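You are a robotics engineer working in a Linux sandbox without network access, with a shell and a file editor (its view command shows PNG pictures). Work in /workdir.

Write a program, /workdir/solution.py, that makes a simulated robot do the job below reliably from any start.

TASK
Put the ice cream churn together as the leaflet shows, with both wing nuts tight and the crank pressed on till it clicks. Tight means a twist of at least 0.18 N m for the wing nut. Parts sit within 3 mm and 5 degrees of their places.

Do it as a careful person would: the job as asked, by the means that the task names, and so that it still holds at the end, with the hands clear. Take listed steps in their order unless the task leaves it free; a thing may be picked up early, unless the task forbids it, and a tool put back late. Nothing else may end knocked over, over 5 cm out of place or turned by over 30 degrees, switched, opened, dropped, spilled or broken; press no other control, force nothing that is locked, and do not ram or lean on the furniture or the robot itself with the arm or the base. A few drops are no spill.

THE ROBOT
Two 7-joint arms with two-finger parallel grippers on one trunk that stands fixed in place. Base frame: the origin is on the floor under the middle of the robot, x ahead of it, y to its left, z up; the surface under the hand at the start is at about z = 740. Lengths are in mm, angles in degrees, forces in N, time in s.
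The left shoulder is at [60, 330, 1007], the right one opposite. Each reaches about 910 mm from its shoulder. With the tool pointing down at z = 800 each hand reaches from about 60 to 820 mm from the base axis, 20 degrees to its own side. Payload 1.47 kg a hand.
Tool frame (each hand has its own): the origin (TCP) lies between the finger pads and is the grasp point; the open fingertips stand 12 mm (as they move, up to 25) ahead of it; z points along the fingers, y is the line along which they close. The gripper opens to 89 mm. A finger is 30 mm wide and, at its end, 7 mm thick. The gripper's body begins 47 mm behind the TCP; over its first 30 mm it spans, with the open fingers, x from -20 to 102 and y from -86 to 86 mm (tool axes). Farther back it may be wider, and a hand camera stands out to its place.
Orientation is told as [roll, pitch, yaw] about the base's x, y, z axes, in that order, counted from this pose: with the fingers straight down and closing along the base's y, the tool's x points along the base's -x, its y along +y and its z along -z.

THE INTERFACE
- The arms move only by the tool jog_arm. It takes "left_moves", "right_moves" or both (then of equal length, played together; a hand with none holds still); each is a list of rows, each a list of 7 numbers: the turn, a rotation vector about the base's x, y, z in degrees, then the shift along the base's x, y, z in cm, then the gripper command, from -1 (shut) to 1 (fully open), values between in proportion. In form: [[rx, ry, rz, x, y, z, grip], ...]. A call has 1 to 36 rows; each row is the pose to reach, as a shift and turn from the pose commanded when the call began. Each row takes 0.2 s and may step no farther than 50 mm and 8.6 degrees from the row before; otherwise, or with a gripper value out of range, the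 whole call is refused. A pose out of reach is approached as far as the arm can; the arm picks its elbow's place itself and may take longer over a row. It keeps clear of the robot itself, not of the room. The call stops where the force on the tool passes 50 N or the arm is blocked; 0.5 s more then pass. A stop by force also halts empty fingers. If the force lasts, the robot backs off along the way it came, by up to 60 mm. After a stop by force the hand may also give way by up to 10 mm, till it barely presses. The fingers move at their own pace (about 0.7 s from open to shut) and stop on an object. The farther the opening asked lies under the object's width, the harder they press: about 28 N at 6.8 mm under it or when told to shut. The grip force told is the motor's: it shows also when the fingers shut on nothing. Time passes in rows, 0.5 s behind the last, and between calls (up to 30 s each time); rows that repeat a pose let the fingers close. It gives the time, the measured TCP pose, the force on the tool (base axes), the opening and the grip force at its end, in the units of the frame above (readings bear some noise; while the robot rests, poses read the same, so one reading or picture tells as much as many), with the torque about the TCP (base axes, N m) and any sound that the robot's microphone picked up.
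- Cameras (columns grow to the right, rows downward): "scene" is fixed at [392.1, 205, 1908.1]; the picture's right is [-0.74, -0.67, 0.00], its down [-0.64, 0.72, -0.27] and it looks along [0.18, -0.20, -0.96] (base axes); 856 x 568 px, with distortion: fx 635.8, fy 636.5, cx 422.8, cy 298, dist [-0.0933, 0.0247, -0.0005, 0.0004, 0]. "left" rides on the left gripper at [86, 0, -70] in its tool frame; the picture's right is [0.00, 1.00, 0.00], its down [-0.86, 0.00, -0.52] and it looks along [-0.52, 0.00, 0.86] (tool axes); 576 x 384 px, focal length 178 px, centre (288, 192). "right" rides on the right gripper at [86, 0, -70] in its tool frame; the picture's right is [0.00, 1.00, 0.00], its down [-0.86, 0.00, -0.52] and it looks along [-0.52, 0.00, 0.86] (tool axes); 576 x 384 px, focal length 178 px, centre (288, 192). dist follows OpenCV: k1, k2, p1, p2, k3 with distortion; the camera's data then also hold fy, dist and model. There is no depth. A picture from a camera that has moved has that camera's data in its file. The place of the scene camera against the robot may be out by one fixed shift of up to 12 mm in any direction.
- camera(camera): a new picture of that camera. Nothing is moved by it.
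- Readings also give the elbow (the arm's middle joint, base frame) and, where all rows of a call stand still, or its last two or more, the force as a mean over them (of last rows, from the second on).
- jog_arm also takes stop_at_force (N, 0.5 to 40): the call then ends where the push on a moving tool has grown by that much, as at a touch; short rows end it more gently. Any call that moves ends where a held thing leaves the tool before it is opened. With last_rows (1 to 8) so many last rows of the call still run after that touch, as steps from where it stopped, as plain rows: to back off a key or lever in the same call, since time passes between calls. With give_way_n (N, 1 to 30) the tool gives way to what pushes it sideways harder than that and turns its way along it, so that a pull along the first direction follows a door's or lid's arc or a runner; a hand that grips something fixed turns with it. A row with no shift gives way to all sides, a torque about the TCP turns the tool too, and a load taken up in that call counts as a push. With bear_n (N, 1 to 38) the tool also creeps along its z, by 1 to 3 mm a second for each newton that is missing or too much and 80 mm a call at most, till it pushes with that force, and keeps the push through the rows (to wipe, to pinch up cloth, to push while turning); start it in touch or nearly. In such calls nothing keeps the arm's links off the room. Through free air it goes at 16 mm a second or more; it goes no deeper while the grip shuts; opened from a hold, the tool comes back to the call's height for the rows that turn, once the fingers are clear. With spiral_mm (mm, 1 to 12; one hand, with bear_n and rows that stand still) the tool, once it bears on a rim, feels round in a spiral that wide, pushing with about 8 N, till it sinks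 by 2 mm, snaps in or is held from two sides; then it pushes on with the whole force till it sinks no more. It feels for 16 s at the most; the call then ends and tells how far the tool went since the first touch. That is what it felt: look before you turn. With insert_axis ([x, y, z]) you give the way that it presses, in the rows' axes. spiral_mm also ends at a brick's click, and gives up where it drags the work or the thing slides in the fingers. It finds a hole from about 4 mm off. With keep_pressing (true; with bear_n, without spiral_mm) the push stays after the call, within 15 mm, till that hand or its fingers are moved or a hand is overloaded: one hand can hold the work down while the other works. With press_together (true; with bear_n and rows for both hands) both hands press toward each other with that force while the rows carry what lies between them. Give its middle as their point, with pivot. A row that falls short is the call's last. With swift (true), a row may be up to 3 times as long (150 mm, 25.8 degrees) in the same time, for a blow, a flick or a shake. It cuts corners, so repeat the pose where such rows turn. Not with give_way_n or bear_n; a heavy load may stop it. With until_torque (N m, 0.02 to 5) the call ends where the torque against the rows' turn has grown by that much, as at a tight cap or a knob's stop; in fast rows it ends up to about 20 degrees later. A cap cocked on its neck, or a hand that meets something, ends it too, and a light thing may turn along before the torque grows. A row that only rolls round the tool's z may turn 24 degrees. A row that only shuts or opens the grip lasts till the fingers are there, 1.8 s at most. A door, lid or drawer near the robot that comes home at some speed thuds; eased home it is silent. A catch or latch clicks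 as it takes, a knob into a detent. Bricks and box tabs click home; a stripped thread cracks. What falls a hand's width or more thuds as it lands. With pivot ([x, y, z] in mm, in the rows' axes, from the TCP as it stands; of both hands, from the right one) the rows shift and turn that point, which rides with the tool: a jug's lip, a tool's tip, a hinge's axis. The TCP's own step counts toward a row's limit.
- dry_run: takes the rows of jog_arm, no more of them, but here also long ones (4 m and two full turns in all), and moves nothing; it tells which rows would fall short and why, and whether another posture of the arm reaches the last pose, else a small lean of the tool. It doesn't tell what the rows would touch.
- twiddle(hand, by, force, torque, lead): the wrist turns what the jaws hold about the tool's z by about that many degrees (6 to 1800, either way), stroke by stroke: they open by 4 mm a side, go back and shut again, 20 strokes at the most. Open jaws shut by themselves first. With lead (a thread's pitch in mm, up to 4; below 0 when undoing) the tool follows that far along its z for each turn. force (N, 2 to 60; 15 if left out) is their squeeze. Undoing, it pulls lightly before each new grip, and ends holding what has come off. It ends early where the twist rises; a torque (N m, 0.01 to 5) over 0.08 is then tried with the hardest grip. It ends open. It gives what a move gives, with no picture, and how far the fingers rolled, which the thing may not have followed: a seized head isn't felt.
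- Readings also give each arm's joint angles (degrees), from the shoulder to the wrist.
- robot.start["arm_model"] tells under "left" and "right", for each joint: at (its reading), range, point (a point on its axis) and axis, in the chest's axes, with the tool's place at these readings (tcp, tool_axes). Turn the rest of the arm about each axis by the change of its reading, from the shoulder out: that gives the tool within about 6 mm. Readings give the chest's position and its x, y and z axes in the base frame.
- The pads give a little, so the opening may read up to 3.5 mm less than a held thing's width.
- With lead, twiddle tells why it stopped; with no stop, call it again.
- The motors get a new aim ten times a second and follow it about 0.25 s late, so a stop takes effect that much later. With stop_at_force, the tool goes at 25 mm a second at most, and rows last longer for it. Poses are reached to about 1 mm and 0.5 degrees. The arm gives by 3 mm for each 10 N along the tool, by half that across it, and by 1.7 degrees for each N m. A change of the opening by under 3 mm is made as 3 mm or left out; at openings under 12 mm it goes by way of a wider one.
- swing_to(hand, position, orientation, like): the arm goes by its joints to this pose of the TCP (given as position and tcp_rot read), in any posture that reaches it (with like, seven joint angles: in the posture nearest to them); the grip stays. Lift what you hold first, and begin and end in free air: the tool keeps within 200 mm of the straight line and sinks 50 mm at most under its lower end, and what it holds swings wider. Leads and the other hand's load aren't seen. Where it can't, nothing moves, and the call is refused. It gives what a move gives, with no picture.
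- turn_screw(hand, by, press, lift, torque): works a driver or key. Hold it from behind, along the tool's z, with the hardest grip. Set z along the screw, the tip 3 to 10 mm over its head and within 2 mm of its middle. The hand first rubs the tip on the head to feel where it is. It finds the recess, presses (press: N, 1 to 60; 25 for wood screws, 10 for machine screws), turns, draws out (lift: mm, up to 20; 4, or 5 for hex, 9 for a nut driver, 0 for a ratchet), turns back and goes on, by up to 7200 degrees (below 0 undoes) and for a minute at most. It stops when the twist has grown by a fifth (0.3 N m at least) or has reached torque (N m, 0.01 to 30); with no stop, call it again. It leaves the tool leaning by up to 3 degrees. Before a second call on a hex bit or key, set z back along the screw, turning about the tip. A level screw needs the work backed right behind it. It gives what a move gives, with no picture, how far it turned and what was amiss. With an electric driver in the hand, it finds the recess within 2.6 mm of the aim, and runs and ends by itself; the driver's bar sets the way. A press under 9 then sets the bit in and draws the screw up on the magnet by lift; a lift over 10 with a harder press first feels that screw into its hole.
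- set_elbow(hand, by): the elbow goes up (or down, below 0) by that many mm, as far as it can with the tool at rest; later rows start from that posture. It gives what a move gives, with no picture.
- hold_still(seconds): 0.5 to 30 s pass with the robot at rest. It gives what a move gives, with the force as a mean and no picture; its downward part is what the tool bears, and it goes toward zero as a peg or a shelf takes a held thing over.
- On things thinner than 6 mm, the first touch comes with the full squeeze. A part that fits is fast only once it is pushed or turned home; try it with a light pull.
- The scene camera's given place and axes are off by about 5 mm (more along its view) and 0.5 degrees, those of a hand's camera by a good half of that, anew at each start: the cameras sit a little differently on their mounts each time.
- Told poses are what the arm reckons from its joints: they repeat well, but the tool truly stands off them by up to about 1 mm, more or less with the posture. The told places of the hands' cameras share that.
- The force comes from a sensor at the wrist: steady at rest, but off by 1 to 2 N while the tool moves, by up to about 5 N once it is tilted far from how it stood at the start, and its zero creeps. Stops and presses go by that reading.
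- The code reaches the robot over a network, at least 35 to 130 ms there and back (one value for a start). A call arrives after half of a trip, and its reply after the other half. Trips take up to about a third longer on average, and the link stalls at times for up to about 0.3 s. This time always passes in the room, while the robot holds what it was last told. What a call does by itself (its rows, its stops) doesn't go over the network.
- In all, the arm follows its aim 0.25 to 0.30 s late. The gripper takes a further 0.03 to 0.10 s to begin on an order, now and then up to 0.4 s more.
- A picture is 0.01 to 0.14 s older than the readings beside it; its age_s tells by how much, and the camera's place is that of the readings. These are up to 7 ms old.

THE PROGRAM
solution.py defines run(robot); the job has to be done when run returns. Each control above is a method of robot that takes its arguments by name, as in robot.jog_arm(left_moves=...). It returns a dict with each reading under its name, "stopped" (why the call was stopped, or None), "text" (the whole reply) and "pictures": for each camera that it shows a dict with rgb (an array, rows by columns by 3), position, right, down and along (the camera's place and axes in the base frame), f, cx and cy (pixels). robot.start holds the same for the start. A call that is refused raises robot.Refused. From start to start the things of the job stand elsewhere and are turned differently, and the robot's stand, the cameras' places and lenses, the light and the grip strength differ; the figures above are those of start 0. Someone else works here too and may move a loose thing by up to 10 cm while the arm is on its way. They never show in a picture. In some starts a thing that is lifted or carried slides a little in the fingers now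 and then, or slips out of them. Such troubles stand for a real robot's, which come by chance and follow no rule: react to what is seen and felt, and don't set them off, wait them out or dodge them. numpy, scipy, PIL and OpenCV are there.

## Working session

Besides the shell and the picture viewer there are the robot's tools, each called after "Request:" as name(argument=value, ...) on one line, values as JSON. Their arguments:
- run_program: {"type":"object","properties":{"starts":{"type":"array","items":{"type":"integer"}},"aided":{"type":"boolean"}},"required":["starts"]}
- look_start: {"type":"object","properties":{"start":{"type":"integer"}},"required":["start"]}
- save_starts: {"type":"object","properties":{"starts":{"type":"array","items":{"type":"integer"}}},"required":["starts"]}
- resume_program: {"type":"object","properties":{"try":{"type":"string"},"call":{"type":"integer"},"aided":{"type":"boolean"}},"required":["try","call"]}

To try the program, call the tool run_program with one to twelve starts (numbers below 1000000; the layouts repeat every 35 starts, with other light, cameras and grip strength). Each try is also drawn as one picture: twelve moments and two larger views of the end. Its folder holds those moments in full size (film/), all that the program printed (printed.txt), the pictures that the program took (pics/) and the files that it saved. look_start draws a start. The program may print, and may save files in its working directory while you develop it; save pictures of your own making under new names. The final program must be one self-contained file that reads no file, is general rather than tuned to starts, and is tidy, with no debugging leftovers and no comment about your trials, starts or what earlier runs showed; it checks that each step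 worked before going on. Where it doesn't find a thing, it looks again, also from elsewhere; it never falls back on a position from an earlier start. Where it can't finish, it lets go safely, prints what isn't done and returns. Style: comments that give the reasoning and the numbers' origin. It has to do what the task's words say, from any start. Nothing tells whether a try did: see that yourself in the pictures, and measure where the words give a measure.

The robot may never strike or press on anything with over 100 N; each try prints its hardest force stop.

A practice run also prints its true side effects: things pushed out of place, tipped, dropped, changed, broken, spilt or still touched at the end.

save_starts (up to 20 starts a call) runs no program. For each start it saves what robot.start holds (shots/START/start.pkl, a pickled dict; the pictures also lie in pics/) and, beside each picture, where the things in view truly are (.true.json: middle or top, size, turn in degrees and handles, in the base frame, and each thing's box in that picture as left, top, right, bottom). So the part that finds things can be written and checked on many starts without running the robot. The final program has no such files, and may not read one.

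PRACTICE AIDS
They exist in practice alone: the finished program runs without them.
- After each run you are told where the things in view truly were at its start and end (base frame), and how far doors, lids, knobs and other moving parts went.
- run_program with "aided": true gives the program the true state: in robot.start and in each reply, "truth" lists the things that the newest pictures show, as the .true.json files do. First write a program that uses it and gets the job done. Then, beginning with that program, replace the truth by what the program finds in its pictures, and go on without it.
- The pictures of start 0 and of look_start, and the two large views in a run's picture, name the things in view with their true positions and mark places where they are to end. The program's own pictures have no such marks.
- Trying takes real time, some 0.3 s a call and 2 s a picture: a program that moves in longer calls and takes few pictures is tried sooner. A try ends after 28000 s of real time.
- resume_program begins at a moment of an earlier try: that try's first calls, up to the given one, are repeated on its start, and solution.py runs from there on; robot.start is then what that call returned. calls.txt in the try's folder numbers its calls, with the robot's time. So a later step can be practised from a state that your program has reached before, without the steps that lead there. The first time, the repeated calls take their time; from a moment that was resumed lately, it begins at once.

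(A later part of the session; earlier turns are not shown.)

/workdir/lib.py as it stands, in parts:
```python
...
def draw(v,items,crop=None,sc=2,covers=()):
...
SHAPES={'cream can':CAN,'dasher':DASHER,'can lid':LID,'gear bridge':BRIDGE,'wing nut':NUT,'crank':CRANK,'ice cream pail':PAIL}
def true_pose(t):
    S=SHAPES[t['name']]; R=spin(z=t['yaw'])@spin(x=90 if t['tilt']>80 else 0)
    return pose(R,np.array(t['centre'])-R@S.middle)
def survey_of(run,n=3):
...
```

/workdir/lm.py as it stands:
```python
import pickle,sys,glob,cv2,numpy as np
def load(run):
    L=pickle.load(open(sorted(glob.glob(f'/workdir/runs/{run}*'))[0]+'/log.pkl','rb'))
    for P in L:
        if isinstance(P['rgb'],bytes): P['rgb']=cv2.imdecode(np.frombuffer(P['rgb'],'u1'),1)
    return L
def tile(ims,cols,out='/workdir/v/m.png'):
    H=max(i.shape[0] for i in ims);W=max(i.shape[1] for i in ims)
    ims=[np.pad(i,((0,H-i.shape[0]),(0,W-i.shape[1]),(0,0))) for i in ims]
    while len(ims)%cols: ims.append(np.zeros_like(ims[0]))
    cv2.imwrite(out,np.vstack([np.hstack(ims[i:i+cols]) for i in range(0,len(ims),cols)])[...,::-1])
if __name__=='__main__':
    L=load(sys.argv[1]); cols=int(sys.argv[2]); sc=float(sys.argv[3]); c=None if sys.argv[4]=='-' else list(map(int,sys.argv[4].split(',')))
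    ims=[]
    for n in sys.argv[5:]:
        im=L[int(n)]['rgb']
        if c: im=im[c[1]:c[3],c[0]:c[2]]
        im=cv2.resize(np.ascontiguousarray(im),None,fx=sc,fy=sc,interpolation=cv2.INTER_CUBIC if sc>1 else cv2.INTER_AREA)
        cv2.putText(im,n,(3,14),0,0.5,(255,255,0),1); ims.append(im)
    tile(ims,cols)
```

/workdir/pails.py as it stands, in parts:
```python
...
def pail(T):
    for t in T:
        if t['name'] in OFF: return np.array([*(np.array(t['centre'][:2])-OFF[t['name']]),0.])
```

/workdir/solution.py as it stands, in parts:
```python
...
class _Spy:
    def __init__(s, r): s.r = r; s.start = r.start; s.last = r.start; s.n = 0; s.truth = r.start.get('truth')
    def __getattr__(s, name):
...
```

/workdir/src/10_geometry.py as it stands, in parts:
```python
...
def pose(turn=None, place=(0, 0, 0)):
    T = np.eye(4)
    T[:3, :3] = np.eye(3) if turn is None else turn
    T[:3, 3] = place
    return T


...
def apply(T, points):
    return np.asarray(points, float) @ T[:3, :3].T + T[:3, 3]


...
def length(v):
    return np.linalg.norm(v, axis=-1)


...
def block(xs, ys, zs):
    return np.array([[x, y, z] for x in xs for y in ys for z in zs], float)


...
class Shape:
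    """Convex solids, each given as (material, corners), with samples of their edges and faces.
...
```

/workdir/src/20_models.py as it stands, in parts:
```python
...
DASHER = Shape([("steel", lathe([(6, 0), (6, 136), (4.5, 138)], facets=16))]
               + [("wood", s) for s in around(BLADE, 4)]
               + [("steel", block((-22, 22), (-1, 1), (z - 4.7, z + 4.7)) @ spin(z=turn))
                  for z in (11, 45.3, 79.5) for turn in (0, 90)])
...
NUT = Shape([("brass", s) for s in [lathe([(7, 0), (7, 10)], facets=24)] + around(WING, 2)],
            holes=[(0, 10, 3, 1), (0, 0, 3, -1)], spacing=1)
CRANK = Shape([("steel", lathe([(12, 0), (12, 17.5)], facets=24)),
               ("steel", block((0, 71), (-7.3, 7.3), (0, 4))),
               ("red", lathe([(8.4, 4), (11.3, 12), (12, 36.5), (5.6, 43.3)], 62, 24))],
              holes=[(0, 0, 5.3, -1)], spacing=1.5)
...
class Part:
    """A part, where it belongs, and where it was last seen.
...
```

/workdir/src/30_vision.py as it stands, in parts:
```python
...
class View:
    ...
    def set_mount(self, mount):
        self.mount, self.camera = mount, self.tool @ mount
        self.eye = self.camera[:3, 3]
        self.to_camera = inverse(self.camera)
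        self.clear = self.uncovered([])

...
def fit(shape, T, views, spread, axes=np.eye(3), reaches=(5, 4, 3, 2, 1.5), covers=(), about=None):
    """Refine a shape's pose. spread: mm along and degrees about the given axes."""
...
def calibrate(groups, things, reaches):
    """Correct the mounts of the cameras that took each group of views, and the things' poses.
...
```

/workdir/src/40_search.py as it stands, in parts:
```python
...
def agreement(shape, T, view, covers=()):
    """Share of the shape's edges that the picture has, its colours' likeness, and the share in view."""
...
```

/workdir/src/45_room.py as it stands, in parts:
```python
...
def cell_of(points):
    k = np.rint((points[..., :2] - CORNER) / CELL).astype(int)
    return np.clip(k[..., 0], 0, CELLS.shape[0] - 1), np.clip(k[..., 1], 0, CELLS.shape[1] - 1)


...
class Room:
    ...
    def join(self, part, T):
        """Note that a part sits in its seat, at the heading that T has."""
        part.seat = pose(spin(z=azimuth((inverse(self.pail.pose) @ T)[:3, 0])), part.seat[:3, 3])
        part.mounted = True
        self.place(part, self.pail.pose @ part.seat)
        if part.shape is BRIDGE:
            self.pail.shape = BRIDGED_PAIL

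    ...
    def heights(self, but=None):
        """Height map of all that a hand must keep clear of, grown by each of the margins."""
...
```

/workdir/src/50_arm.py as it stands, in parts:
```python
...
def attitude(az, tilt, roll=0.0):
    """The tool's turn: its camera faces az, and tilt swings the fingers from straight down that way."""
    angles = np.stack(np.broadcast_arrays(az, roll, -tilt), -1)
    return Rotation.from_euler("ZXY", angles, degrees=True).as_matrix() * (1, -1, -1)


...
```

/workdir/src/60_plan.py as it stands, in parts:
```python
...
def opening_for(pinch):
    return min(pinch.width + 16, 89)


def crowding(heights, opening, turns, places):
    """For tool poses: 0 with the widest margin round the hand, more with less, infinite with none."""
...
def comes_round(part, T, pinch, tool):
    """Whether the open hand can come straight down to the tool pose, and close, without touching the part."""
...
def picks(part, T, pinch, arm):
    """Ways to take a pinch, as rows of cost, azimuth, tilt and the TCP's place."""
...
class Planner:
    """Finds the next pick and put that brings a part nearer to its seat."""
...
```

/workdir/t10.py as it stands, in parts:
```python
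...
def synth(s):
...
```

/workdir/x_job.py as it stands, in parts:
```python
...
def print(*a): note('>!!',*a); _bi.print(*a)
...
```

```bash
cd /workdir; sed -i 's/def __init__(s, r): s.r = r;/def __init__(s, r): s.Refused = r.Refused; s.r = r;/' devtail.py; grep '^>' runs/021_start4/dev.txt | grep -v "confirm.*True" | cut -c1-170; echo; grep '^>' runs/021_start2/dev.txt | tail -32 | head -12 | cut -c1-170
```

```text
> find pail True max0.76 last0.00 wNone (654.9 -51.0 740.4) yaw-90 lean0.0 err -0.1 -1.0 0.4 t0 y-90 [4s]
> find bridge True max0.87 last0.40 wNone (653.2 -324.3 740.3) yaw116 lean0.0 err 1.2 -0.3 0.3 t0 y-64 [3s]
> find dasher True max0.62 last0.27 wNone (705.9 282.7 739.1) yaw18 lean0.0 err -0.1 -0.3 -0.9 t0 y108 [3s]
> find can False max0.41 last0.27 wNone  
> find crank True max0.72 last0.00 wNone (528.4 -351.9 751.2) yaw-132 lean90.0 err -0.5 -1.6 -0.8 t88 y-132 [4s]
> find lid True max0.89 last0.89 wNone (491.9 206.5 739.7) yaw0 lean0.0 err -0.1 -1.5 0.2 t0 y128 
> find right wing nut True max0.74 last0.40 wNone (749.7 -297.4 747.5) yaw94 lean90.0 err 0.8 -1.6 0.5 t90 y94 
> find left wing nut True max0.65 last0.38 wNone (400.4 -121.2 747.5) yaw122 lean90.0 err -0.2 -1.3 0.5 t90 y122 
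> advance ===== can #18
> look_for ===== can #18
> find can True max0.92 last0.83 wNone (710.8 124.4 739.7) yaw0 lean0.0 err -0.2 -0.6 0.3 t0 y-100 [6s]
> confirm bridge None max-1.00 last-1.00 d 0.0 0.0 0.0 err -0.1 0.2 0.3 t0 y-64 
> confirm crank None max-1.00 last-1.00 d 0.0 0.0 0.0 err -1.8 -1.1 -0.8 t88 y-132 
> find can True max0.96 last0.93 w12 (711.0 125.0 739.9) yaw-0 lean0.0 err -0.0 0.0 0.4 t0 y-100 
> next_move can l M c2.3 az43 t20>az-47 t20 px-3 d10.0 w72 
> check_hold can pinch moved 0.9 -0.1 0.1 turn 0.0 -0.0 -0.5 agree 0.91 err -0.1 -0.2 0.5 t0 y171 
> check_hold can pinch moved 0.0 0.0 -0.1 turn -0.0 -0.2 -0.1 agree 0.93 err -0.5 -0.3 0.9 t0 y170 
> check_hold can pinch moved 0.0 -0.0 -0.0 turn 0.1 -0.1 0.1 agree 0.91 err -0.2 0.3 0.4 t0 y170 
> misfit can 0.13 local (-0.5 -0.1 0.1) yaw-1 lean0.1 err -0.7 -0.1 1.3 t0 y170 
> find_on_churn can True mounted True 
> advance ===== dasher #57
> confirm pail None max-1.00 last-1.00 d 0.0 0.0 0.0 err 0.3 -0.6 0.7 t0 y-90 
> confirm bridge None max-1.00 last-1.00 d 0.0 0.0 0.0 err -0.1 0.2 0.3 t0 y-64 
> confirm right wing nut None max-1.00 last-1.00 d 0.0 0.0 0.0 err 0.2 -1.2 0.5 t90 y94 
> confirm crank None max-1.00 last-1.00 d 0.0 0.0 0.0 err -1.8 -1.1 -0.8 t88 y-132 
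> find dasher True max0.58 last0.00 w12 (706.2 283.0 739.9) yaw18 lean0.0 err 0.2 0.0 -0.1 t0 y108 
> next_move dasher l M c1.3 az-19 t20>az-38 t20 px-0 d10.0 w12 
> check_hold dasher pinch moved 0.6 -0.2 -0.5 turn -0.4 0.1 0.4 agree 0.59 err -0.2 0.3 0.2 t0 y89 
> check_hold dasher pinch moved 0.0 0.1 -0.5 turn 0.1 0.2 0.1 agree 0.57 err -0.3 -0.3 1.2 t0 y90 
> misfit dasher 0.31 local (-0.1 0.8 0.4) yaw90 lean0.4 err 0.2 -0.6 0.6 t0 y90 
> find_on_churn dasher True mounted True 
> advance ===== lid #79
> confirm pail None max-1.00 last-1.00 d 0.0 0.0 0.0 err -0.2 -1.1 1.2 t0 y-90 
> confirm bridge None max-1.00 last-1.00 d 0.0 0.0 0.0 err -0.1 0.2 0.3 t0 y-64 
> confirm right wing nut None max-1.00 last-1.00 d 0.0 0.0 0.0 err 0.2 -1.2 0.5 t90 y94 
> confirm crank None max-1.00 last-1.00 d 0.0 0.0 0.0 err -1.8 -1.1 -0.8 t88 y-132 
> find lid True max0.87 last0.23 w12 (490.8 207.2 739.9) yaw2 lean0.0 err -1.2 -0.8 0.4 t0 y128 
> next_move lid r M c1.6 az51 t5>az19 t5 px0 d7.0 w28 
> check_hold lid pinch moved 0.6 0.0 -0.3 turn 0.5 0.0 -0.1 agree 0.78 err -0.5 -0.4 -0.5 t0 y93 
> check_hold lid pinch moved -0.1 0.1 -0.1 turn 0.1 0.2 -0.1 agree 0.79 err -0.0 -0.1 -0.7 t0 y93 
> misfit lid 0.67 local (-0.3 -0.4 -2.0) yaw61 lean1.0 err -0.8 -1.0 -0.5 t0 y93 
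> find_on_churn lid True mounted True 
> advance ===== bridge #101
> confirm left wing nut None max-1.00 last-1.00 d 0.0 0.0 0.0 err -0.8 -0.3 0.4 t90 y122 
> find bridge True max0.90 last0.32 w12 (651.7 -323.9 739.7) yaw116 lean0.0 err -0.3 0.1 -0.3 t0 y-64 
> next_move bridge r M c1.4 az26 t-0>az-0 t-0 px0 d10.0 w54 
> check_hold bridge pinch moved -0.4 0.0 -0.2 turn 0.1 -0.1 -0.0 agree 0.85 err -0.2 -0.5 -0.5 t0 y-90 
> check_hold bridge pinch moved 0.0 0.0 -0.0 turn -0.0 0.1 -0.0 agree 0.85 err -0.1 0.1 0.1 t0 y-90 
> misfit bridge 0.64 local (-0.3 -0.3 -1.9) yaw180 lean0.2 err -0.6 -0.1 -0.6 t0 y-90 
> find_on_churn bridge True mounted True 
> advance ===== right wing nut #121
> find right wing nut True max0.85 last0.27 w12 (748.2 -296.2 747.0) yaw93 lean90.0 err -0.6 -0.7 0.0 t90 y94 
> next_move right wing nut r M c4.6 az3 t-0>az13 t90 px-0 d6.4 w34 
> check_hold right wing nut pinch moved -0.5 0.1 1.9 turn 0.0 -2.1 -0.0 agree 0.51 err 1.4 -0.2 -2.0 t0 y104 
> check_hold right wing nut pinch moved -0.1 0.1 0.2 turn -0.2 -1.4 0.1 agree 0.51 err 1.8 0.2 -1.6 t2 y103 
> misfit right wing nut 0.63 local (0.5 -1.3 -0.7) yaw-167 lean1.1 err 0.2 0.1 -0.5 t0 y104 
> find_on_churn right wing nut True mounted True 
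> tighten ===== right wing nut #143
> advance ===== left wing nut #215
> confirm pail None max-1.00 last-1.00 d 0.0 0.0 0.0 err 0.2 -0.3 0.8 t0 y-90 
> find left wing nut True max0.75 last0.44 w12 (399.4 -120.6 747.0) yaw123 lean90.0 err -1.3 -0.5 -0.0 t90 y122 
> next_move left wing nut r M c4.0 az33 t-0>az13 t90 px-3 d6.4 w34 
> check_hold left wing nut pinch moved 0.1 -0.1 0.5 turn 0.1 -0.6 -0.7 agree 0.49 err 0.7 -0.1 -0.6 t1 y103 
> confirm pail None max-1.00 last-1.00 d 0.0 0.0 0.0 err 0.2 -0.3 0.8 t0 y-90 
> check_hold left wing nut pinch moved -0.7 -0.1 0.8 turn 0.0 -1.1 -0.5 agree 0.50 err 1.2 -0.4 -1.7 t0 y103 
> confirm pail None max-1.00 last-1.00 d 0.0 0.0 0.0 err 0.2 -0.3 0.8 t0 y-90 
> misfit left wing nut 0.94 local (-0.1 -1.8 -2.2) yaw-167 lean0.1 err 0.5 -0.2 -0.9 t0 y103 
> find_on_churn left wing nut True mounted True 
> tighten ===== left wing nut #238
> advance ===== crank #313
> confirm pail None max-1.00 last-1.00 d 0.0 0.0 0.0 err -0.2 -0.6 0.5 t0 y-90 
> find crank True max0.69 last0.28 w12 (527.4 -351.0 751.9) yaw-132 lean90.0 err -1.4 -1.1 -0.1 t88 y-132 
> next_move crank l lean0@475,199 c3.9 az-42 t55>az-2 t-35 px-3 d2.9 w24 
> check_hold crank pinch moved -0.3 0.2 0.7 turn 0.1 -1.8 0.8 agree 0.79 err -1.3 -1.0 0.5 t3 y-93 
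> advance ===== crank #332
> confirm pail None max-1.00 last-1.00 d 0.0 0.0 0.0 err -0.2 -0.6 0.5 t0 y-90 
> find crank True max0.82 last0.00 w12 (473.6 199.6 739.9) yaw-91 lean0.0 err -1.7 -1.4 -0.1 t0 y-92 
> next_move crank r M c2.0 az-1 t5>az1 t5 px-0 d7.0 w24 
> check_hold crank pinch moved 2.5 0.5 0.3 turn -0.6 -0.4 2.0 agree 0.70 err -0.9 -1.9 0.0 t0 y-92 
> check_hold crank pinch moved 0.5 0.2 -0.1 turn 0.2 -0.2 0.7 agree 0.72 err -1.0 -2.2 0.1 t1 y-90 
> check_hold crank pinch moved 0.6 0.1 -0.1 turn 0.1 -0.5 0.6 agree 0.73 err -1.1 -1.9 0.2 t1 y-89 
> check_hold crank pinch moved 0.1 -0.0 -0.2 turn 0.1 -0.0 0.1 agree 0.72 err -1.0 -2.2 0.3 t1 y-89 
> check_hold crank pinch moved -0.0 -0.0 -0.3 turn 0.3 -0.2 -0.1 agree 0.71 err -1.2 -1.7 0.4 t0 y-89 
> check_hold crank pinch moved 0.2 0.1 0.2 turn 0.0 2.5 -0.4 agree 0.74 err -0.3 -2.2 0.5 t1 y-89 
> misfit crank 0.72 local (0.7 -0.2 -1.4) yaw1 lean2.0 err -1.1 -2.0 -0.5 t0 y-90 
> find_on_churn crank True mounted True 
> hands_clear 
>!! The churn is put together.

> confirm pail True max0.71 last0.71 d 0.1 -0.6 -0.3 err -0.2 -0.9 -0.7 t0 y-90 
> misfit can 0.24 local (-0.7 0.4 0.1) yaw59 lean0.3 err -0.7 -0.4 -0.1 t0 y16 
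> find_on_churn can True mounted True 
> advance ===== dasher #40
> confirm pail None max-1.00 last-1.00 d 0.0 0.0 0.0 err -0.2 -0.9 -0.7 t0 y-90 
> confirm dasher True max0.37 last0.35 d -0.5 -0.9 0.0 err -0.7 -1.1 -1.2 t0 y44 
> confirm lid True max0.76 last0.76 d 1.7 0.5 -0.1 err 1.5 0.8 -1.2 t0 y144 
> confirm bridge None max-1.00 last-1.00 d 0.0 0.0 0.0 err -0.8 -0.8 -1.6 t0 y-121 
> confirm right wing nut True max0.75 last0.75 d 0.7 0.5 0.0 err 0.4 -0.5 -0.9 t90 y-66 
> confirm left wing nut None max-1.00 last-1.00 d 0.0 0.0 0.0 err -0.6 -0.6 -0.9 t90 y41 
> confirm crank None max-1.00 last-1.00 d 0.0 0.0 0.0 err -2.1 -0.8 -0.3 t88 y-91 
> find dasher False max0.30 last0.00 w12  
```

View /workdir/runs/021_start4/film.png

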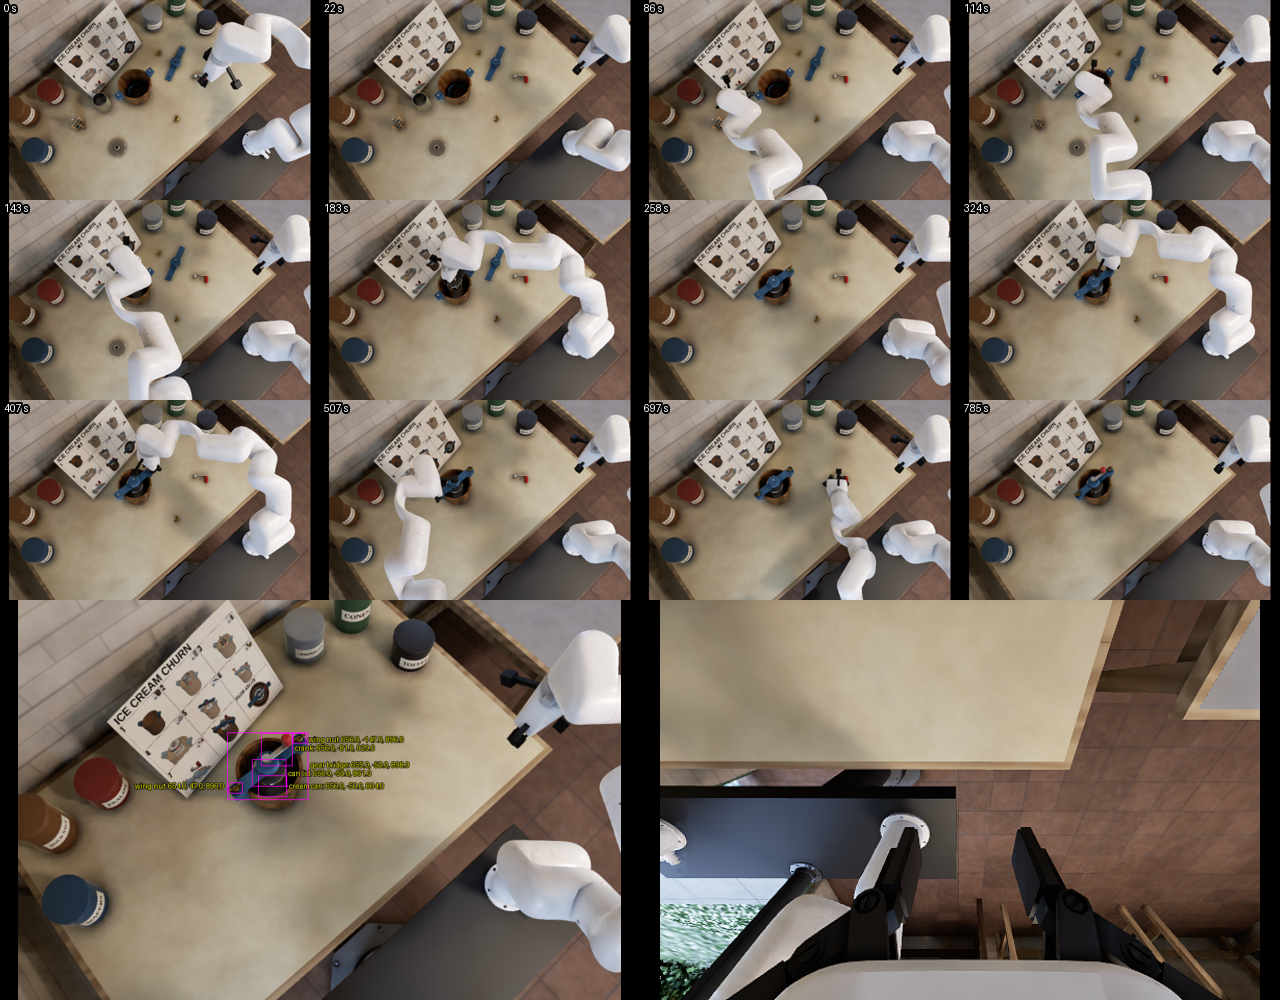

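```bash
cd /workdir; ls -l --time-style=full-iso runs/021_start4 runs/021_start2 | awk '{print $7,$9}' | cut -c1-8,19- | tr '\n' ' '; echo; ls -l --time-style=full-iso runs/021_start4/pics | awk '{print $7,$9}' | sed -n '2p;$p'; awk '/advance ===== crank #332/,0' runs/021_start4/dev.txt | grep -v '^>' | sed -E 's/\|J.*\|//' | cut -c1-190 | sed -n '10,46p'; grep -n "pic" runs/021_start4/dev.txt | awk '{print $1"p"$3}' | cut -d: -f2 | tr '\n' ' '
```

```text
    00:00:00 calls.txt 15:21:15 dev.txt 15:21:28 film 00:00:00 film.png 15:21:15 log.pkl 15:21:11 pics 15:21:15 printed.txt 15:18:42 solution.py       00:00:00 calls.txt 15:33:48 dev.txt 15:34:14 film 00:00:00 film.png 15:33:49 log.pkl 15:33:43 pics 15:33:48 printed.txt 15:18:41 solution.py 
00:00:00.000000000 000_left.json
00:00:00.000000000 425_right.png
#342 732 r 1 |p 470.9 198.8 770.5|a -1.1 5.4 0.1|F -0.5 -0.3 1.7|M -0.02 -0.05 -0.01|o 23.9  
#343 734 r 3 |p 471.0 198.9 810.1|a -1.1 5.3 0.0|F -0.2 0.5 -0.6|M -0.08 -0.03 -0.02|o 23.9  
#344 737 r 16 |p 652.3 -50.5 970.5|a 0.3 5.7 0.0|F -0.3 0.1 -0.2|M -0.01 -0.04 0.00|o 23.9  
#345 pic 50 right 
#346 739 r 2 |p 650.0 -50.0 970.9|a 2.3 6.0 0.4|F 0.1 0.0 -0.2|M 0.00 0.02 -0.01|o 23.9  
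#347 740 r 2 |p 649.9 -49.7 960.8|a 2.3 6.0 0.4|F 0.2 0.0 -0.3|M -0.01 0.03 0.01|o 23.9  
#348 pic 51 right 
#349 741 r 2 |p 649.9 -49.7 960.8|a 2.9 6.0 0.5|F 0.4 0.1 -0.4|M -0.02 0.06 0.00|o 23.9  
#350 742 r 2 |p 649.6 -49.5 955.6|a 2.9 6.0 0.5|F -0.3 0.2 -0.2|M -0.02 -0.04 -0.01|o 23.9  
#351 744 r 11 {'stop_at_force': 7}|p 649.5 -50.3 946.9|a 2.8 6.1 0.4|F 0.2 0.1 -0.1|M -0.03 0.04 0.00|o 23.9 stopped in row 8 (right hand): FORCE;  
#352 745 r 2 |p 649.3 -49.3 960.9|a 2.9 6.2 0.5|F 0.0 -0.1 0.0|M 0.01 0.01 0.00|o 23.9  
#353 pic 52 right 
#354 747 r 2 |p 649.2 -49.2 961.0|a 3.5 6.7 0.0|F 0.4 0.0 -0.3|M -0.01 0.07 0.00|o 23.9  
#355 748 r 2 |p 649.3 -49.1 955.7|a 3.5 6.7 0.0|F 0.1 0.3 -0.3|M -0.05 0.02 -0.01|o 23.9  
#356 750 r 11 {'stop_at_force': 7}|p 649.5 -50.2 946.9|a 3.5 6.6 0.0|F -0.7 -0.9 -0.7|M -0.01 0.01 -0.01|o 23.9 stopped in row 8 (right hand): FORCE;  
#357 751 r 2 |p 648.9 -49.6 960.6|a 3.5 6.7 0.0|F -0.1 0.2 -0.1|M -0.03 -0.01 -0.01|o 23.9  
#358 pic 53 right 
#359 752 r 2 |p 649.7 -50.2 960.5|a 3.5 6.7 0.0|F 0.1 0.0 0.0|M -0.01 0.02 0.00|o 23.9  
#360 753 r 2 |p 650.0 -49.8 955.4|a 3.5 6.7 0.0|F 0.1 0.0 0.0|M -0.01 0.02 0.00|o 23.9  
#361 755 r 11 {'stop_at_force': 7}|p 649.2 -50.1 947.3|a 3.5 6.6 0.0|F -1.0 -0.4 0.2|M -0.08 0.03 -0.02|o 23.9 stopped in row 8 (right hand): FORCE;  
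#362 756 r 2 |p 649.6 -50.2 960.6|a 3.5 6.7 0.0|F 0.2 0.1 -0.3|M -0.02 0.03 -0.01|o 23.9  
#363 pic 54 right 
#364 758 r 2 |p 651.3 -48.8 960.5|a 3.7 6.9 -0.3|F 0.1 -0.1 -0.3|M 0.01 0.02 0.01|o 23.9  
#365 758 r 2 |p 651.1 -48.9 954.9|a 3.6 6.9 -0.3|F 0.0 0.0 -0.2|M 0.00 0.00 -0.01|o 23.9  
#366 761 r 11 {'stop_at_force': 7}|p 650.9 -48.4 949.4|a 3.6 6.9 -0.3|F -0.1 -0.1 0.9|M -0.02 0.04 -0.01|o 23.9 stopped in row 7 (right hand): FORCE;  
#367 762 r 2 |p 651.2 -48.6 959.5|a 3.6 6.9 -0.3|F 0.0 -0.1 0.0|M 0.01 0.01 -0.01|o 23.9  
#368 pic 55 right 
#369 763 r 2 |p 648.9 -49.5 959.1|a 3.1 4.2 -0.3|F -0.1 0.1 -0.3|M -0.02 0.00 0.00|o 23.9  
#370 764 r 2 |p 649.1 -49.5 954.4|a 3.1 4.2 -0.3|F 0.2 0.0 0.0|M 0.00 0.04 0.00|o 23.9  
#371 767 r 11 {'stop_at_force': 7}|p 649.5 -50.2 938.8|a 3.1 4.5 -0.1|F 0.9 -0.8 1.3|M -0.03 0.03 -0.02|o 23.9 stopped in row 11 (right hand): FORCE;  
#372 770 r 14 {'stop_at_force': 15}|p 649.8 -49.8 938.6|a 2.9 4.6 -0.4|F -2.5 -4.7 12.4|M -0.07 0.03 -0.03|o 23.9  
#373 774 r 18 {'stop_at_force': 24}|p 649.8 -50.1 937.4|a 2.7 5.0 -0.7|F -8.1 -8.2 26.7|M -0.40 0.13 -0.08|o 23.9  {'heard': 'snap'}
#374 776 r 1 |p 649.7 -50.1 937.3|a 2.7 4.8 -0.8|F 0.0 0.1 0.1|M -0.03 0.01 -0.01|o 42.2  
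#375 778 r 3 |p 646.7 -49.5 962.4|a 3.3 4.0 -0.3|F 0.0 0.4 0.1|M -0.08 0.00 -0.01|o 42.2  
#376 779 r 2 |p 648.2 -49.3 981.6|a 2.7 5.1 -0.6|F -0.2 0.2 0.1|M -0.06 -0.02 0.00|o 42.2  
#377 pic 56 right 
#378 780 r 1 |p 648.2 -49.2 981.8|a 2.7 5.1 -0.6|F -0.4 0.3 0.3|M -0.07 -0.05 -0.01|o 60.0  
#6p0 #8p1 #10p2 #13p3 #15p4 #17p5 #20p6 #22p7 #24p8 #27p9 #29p10 #31p11 #34p12 #37p13 #43p14 #46p15 #51p16 #57p17 #60p18 #63p19 #69p20 #72p21 #79p22 #81p23 #86p24 #92p25 #95p26 #101p27 #103p28 #106p29 #112p30 #115p31 #121p32 #123p33 #126p34 #133p35 #136p36 #142p37 #146p38 #217p39 #220p40 #227p41 #230p42 #236p43 #241p44 #316p45 #321p46 #328p47 #334p48 #339p49 #345p50 #348p51 #353p52 #358p53 #363p54 #368p55 #377p56 
```

```bash
cd /workdir; grep -A14 "advance ===== dasher" runs/021_start2/dev.txt | grep pic; grep '^>' runs/021_start2/dev.txt | tail -9 | cut -c1-150;  grep '^>' runs/021_start41/dev.txt | tail -6 | cut -c1-150; cat >> lib.py <<'EOF'
def job_views(run):
    """views of a job run with mounts calibrated on the fingers + truth-posed things"""
    L,V,T=survey_of(run); things=[]
    for t in T[:]:
        pass
    T0=[]
    for P in L[:6]:
        for t in P['truth'] or []:
            if t['name'] in SHAPES and not any(t['name']==u['name'] and length(np.subtract(t['centre'],u['centre']))<10 for u in T0): T0.append(t)
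    for t in T0:
        p=Part(t['name'],SHAPES[t['name']],0,[],[]); p.pose=true_pose(t); things.append(p)
    calibrate([V[:3],V[3:6]],things,(4,3,2,1.5))
    for v in V[6:]: v.set_mount(V[0 if v.side=='left' else 3].mount)
    return L,V,things
EOF
cat > t9.py <<'EOF'
from lib import *
ims=[]
for run,ks in (('021_start2',(11,12)),('021_start4',(17,18))):
    L,V,things=job_views(run); d=[p for p in things if p.shape is DASHER][0]
    for k in ks:
        v=V[k]; T=fit(DASHER,d.pose,[v],[3,3,.5,.01,.01,5]); print(run,k,np.round(agreement(DASHER,T,v),2))
        ims+= [draw(v,[(Shape([('a',block((0,1),(0,1),(68,69)))]),T)],50,3),draw(v,[(DASHER,T)],50,3)]
tile(ims,4)
EOF
OMP_NUM_THREADS=1 timeout 200 python3 t9.py
```

```text
#43 pic 11 left 
> confirm bridge None max-1.00 last-1.00 d 0.0 0.0 0.0 err -0.8 -0.8 -1.6 t0 y-121 
> confirm right wing nut True max0.59 last0.59 d -0.9 -0.9 0.0 err -0.6 -1.2 -0.9 t90 y-66 
> confirm left wing nut True max0.67 last0.67 d 0.6 0.4 -0.0 err -0.2 -0.4 -0.9 t90 y41 
> confirm crank None max-1.00 last-1.00 d 0.0 0.0 0.0 err -2.1 -0.8 -0.3 t88 y-91 
> find lid True max0.65 last0.18 w12 (636.7 256.9 765.0) yaw-0 lean180.0 err 3.7 3.9 0.5 t0 y144 
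> next_move lid l lean90@511,105 c4.7 az-67 t-25>az-27 t65 px-0 d13.0 w82 
> confirm lid False max0.11 last0.11 d 0.0 0.0 0.0 err 3.7 3.9 0.5 t0 y144 
> hands_clear 
>!! Traceback (most recent call last):
> confirm crank None max-1.00 last-1.00 d 0.0 0.0 0.0 err -1.2 1.0 0.6 t88 y128 
> find lid True max0.60 last0.27 w12 (359.5 297.4 765.0) yaw-4 lean180.0 err 5.5 0.4 0.5 t0 y178 
> next_move lid l lean90@480,-52 c4.9 az-81 t-25>az-41 t65 px0 d13.0 w82 
> confirm lid False max0.24 last0.24 d 0.0 0.0 0.0 err 5.5 0.4 0.5 t0 y178 
> hands_clear 
>!! Traceback (most recent call last):
021_start2 11 [0.49 0.29 1.  ]
021_start2 12 [0.68 0.6  1.  ]
021_start4 17 [0. 0. 0.]
021_start4 18 [0.57 0.64 1.  ]
```

View /workdir/v/m.png

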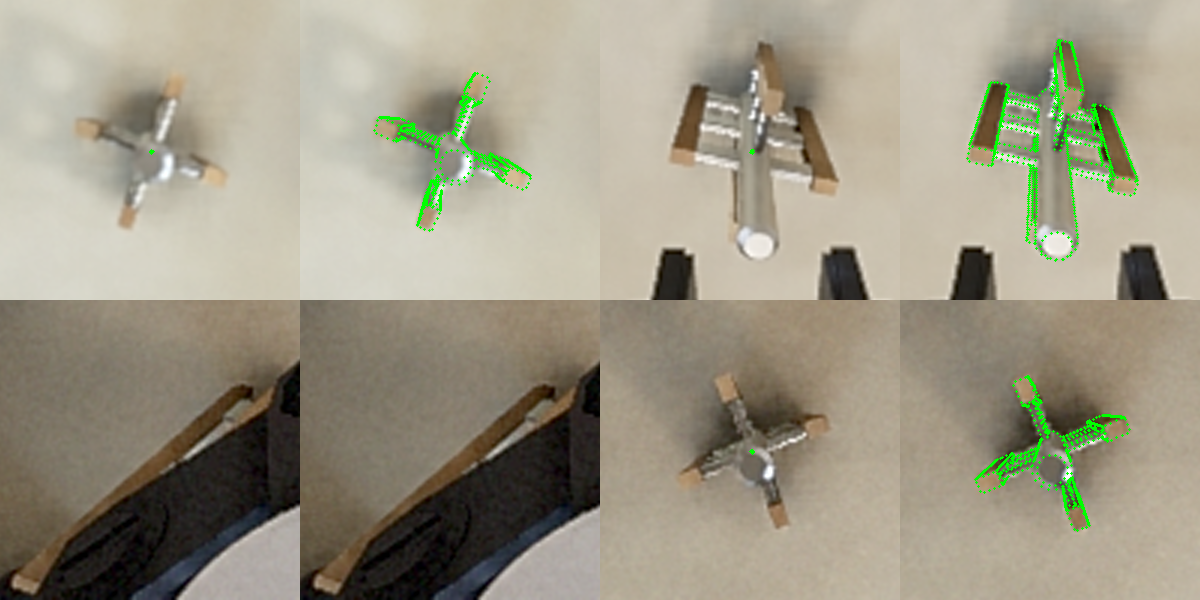

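```bash
cd /workdir; cat > t9.py <<'EOF'
from lib import *
ims=[]
L,V,things=job_views('021_start4')
for k,S,name in ((35,NUT,'wing nut'),(36,NUT,'wing nut'),(42,NUT,'wing nut'),(37,NUT,'wing nut'),(51,CRANK,'crank')):
    v=V[k]; t=min([t for t in L[k]['truth'] if t['name']==name],key=lambda t:length(t['centre']-v.tool[:3,3])); T0=true_pose(t)
    T=fit(S,T0,[v],[2,2,2,2,2,2]); print(k,np.round(agreement(S,T,v),2),(T-T0)[:3,3])
    c=36 if S is NUT else 72
    ims+= [draw(v,[(Shape([('a',block((0,1),(0,1),(11,12)))]),T@pose(place=S.middle-(0,0,11)))],c,288//c),draw(v,[(S,T)],c,288//c)]
tile([cv2.resize(i,(400,400),interpolation=cv2.INTER_AREA) for i in ims[:4]+ims[4:6]+ims[8:]],4)
EOF
OMP_NUM_THREADS=1 timeout 200 python3 t9.py
```

```text
35 [0.65 0.88 0.87] [-0.2  -0.62 -0.56]
36 [0.64 0.85 0.87] [ 0.47  0.08 -0.74]
42 [0.64 0.87 0.86] [ 0.55 -0.57 -1.04]
37 [0.65 0.8  1.  ] [ 0.2   0.01 -0.2 ]
51 [0.72 0.93 0.83] [-0.42 -1.08  0.11]
```

View /workdir/v/m.png

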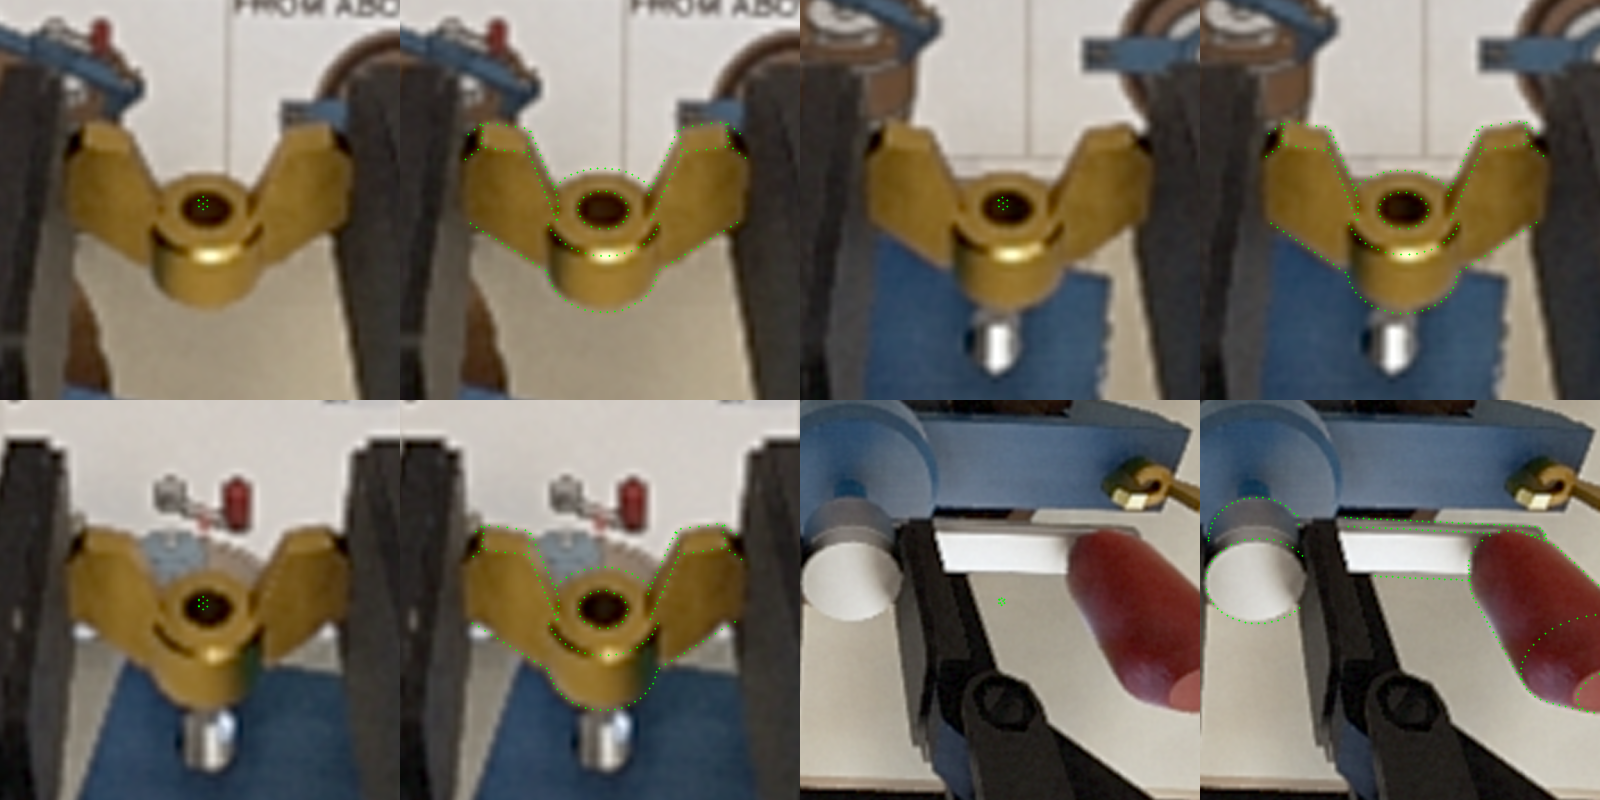

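```bash
cd /workdir; awk '/^#20[0-9] /,/^#21[5] /' runs/021_start4/dev.txt | sed -E 's/\|J.*\|//' | cut -c1-170 | tail -12; grep -n "until_torque" runs/021_start4/dev.txt | wc -l; cat > t9.py <<'EOF'
from t10 import *
ims=[]
for s,name in ((7,'crank'),(15,'crank'),(20,'crank'),(24,'right wing nut')):
    room,arms=synth(s)
    for p in room.parts:
        if p.name==name: break
        room.join(p,room.pail.pose@p.seat)
    P=Planner(room,arms,p); out=[]
    for arm in arms:
      for pinch in p.pinches:
        o=picks(p,p.pose,pinch,arm); c=[crowding(P.heights,opening_for(pinch),attitude(r[1],r[2])[None],r[None,3:])[0] for r in o]
        ok=[r for r,k in zip(o,c) if np.isfinite(k)]; ok2=[r for r in ok if comes_round(p,p.pose,pinch,pose(attitude(r[1],r[2]),r[3:]))]
        out.append((len(o),len(ok),len(ok2)))
    print(s,p.middle,out)
    h=P.heights[0]; im=cv2.applyColorMap(np.clip((h-700),0,255).astype('u1'),cv2.COLORMAP_JET)
    for q in apply(p.pose,p.shape.skin): im[cell_of(q)]=255
    i,j=cell_of(p.middle); ims.append(cv2.resize(im[i-70:i+70,j-70:j+70][::-1,::-1],None,fx=2,fy=2))
tile(ims,4)
EOF
OMP_NUM_THREADS=1 timeout 300 python3 t9.py
```

```text
#204 424 r 1 |p 655.1 -148.3 922.6|a 107.1 0.1 0.0|F 1.1 1.2 0.0|M -0.01 -0.09 -0.02|o 4.2  
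#205 431 r 23 {'until_torque': 0.1}|p 655.2 -148.6 922.1|a -72.7 0.2 0.0|F -1.0 0.6 0.5|M 0.06 -0.05 0.04|o 4.2 stopped in row 23 (right hand): the torque grew by the amo
#206 432 r 2 |p 655.2 -148.6 922.1|a -75.4 0.1 0.0|F -0.3 0.2 0.3|M -0.02 -0.02 0.13|o 4.2  
#207 433 r 2 |p 655.2 -148.6 922.1|a -78.4 0.1 0.0|F -0.4 0.1 -0.1|M -0.06 -0.08 0.12|o 4.2  
#208 434 r 2 |p 655.2 -148.6 922.1|a -81.3 0.1 0.0|F -0.3 0.4 0.1|M -0.11 -0.07 0.15|o 4.2  
#209 435 r 2 |p 655.2 -148.6 922.1|a -84.4 0.1 0.0|F -0.5 0.2 0.0|M -0.07 -0.08 0.18|o 4.2  
#210 436 r 2 |p 655.1 -148.6 922.1|a -87.1 0.1 0.0|F -0.2 -0.2 0.1|M 0.03 -0.05 0.16|o 4.2  
#211 437 r 2 |p 655.1 -148.6 922.1|a -90.0 0.1 0.0|F -0.8 0.2 0.6|M -0.16 -0.10 0.22|o 4.2  
#212 438 r 2 |p 655.1 -148.6 922.1|a -93.1 0.1 0.0|F -0.3 0.2 0.1|M 0.20 -0.09 0.26|o 4.6  
#213 439 r 2 |p 655.1 -148.6 922.1|a -96.2 0.1 0.0|F 0.2 0.5 -0.2|M 0.08 -0.12 0.35|o 4.6  
#214 440 r 1 |p 655.1 -148.6 922.1|a -96.7 0.1 0.0|F -0.7 0.3 -0.1|M -0.05 -0.11 0.00|o 22.8  
#215 441 r 3 |p 655.2 -148.7 967.5|a -96.7 0.1 0.0|F -0.6 0.2 0.1|M -0.04 -0.11 0.00|o 22.8  
25
7 [ 796. -117.  752.] [(37, 0, 0), (37, 0, 0), (4, 0, 0), (0, 0, 0), (100, 0, 0), (100, 0, 0), (123, 0, 0), (0, 0, 0)]
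15 [792.  74. 752.] [(114, 0, 0), (114, 0, 0), (114, 0, 0), (0, 0, 0), (85, 0, 0), (85, 0, 0), (3, 0, 0), (0, 0, 0)]
20 [781.  12. 752.] [(102, 0, 0), (102, 0, 0), (105, 0, 0), (0, 0, 0), (159, 0, 0), (159, 0, 0), (59, 0, 0), (97, 0, 0)]
24 [734. -19. 747.] [(42, 0, 0), (34, 0, 0), (0, 0, 0), (33, 0, 0)]
```

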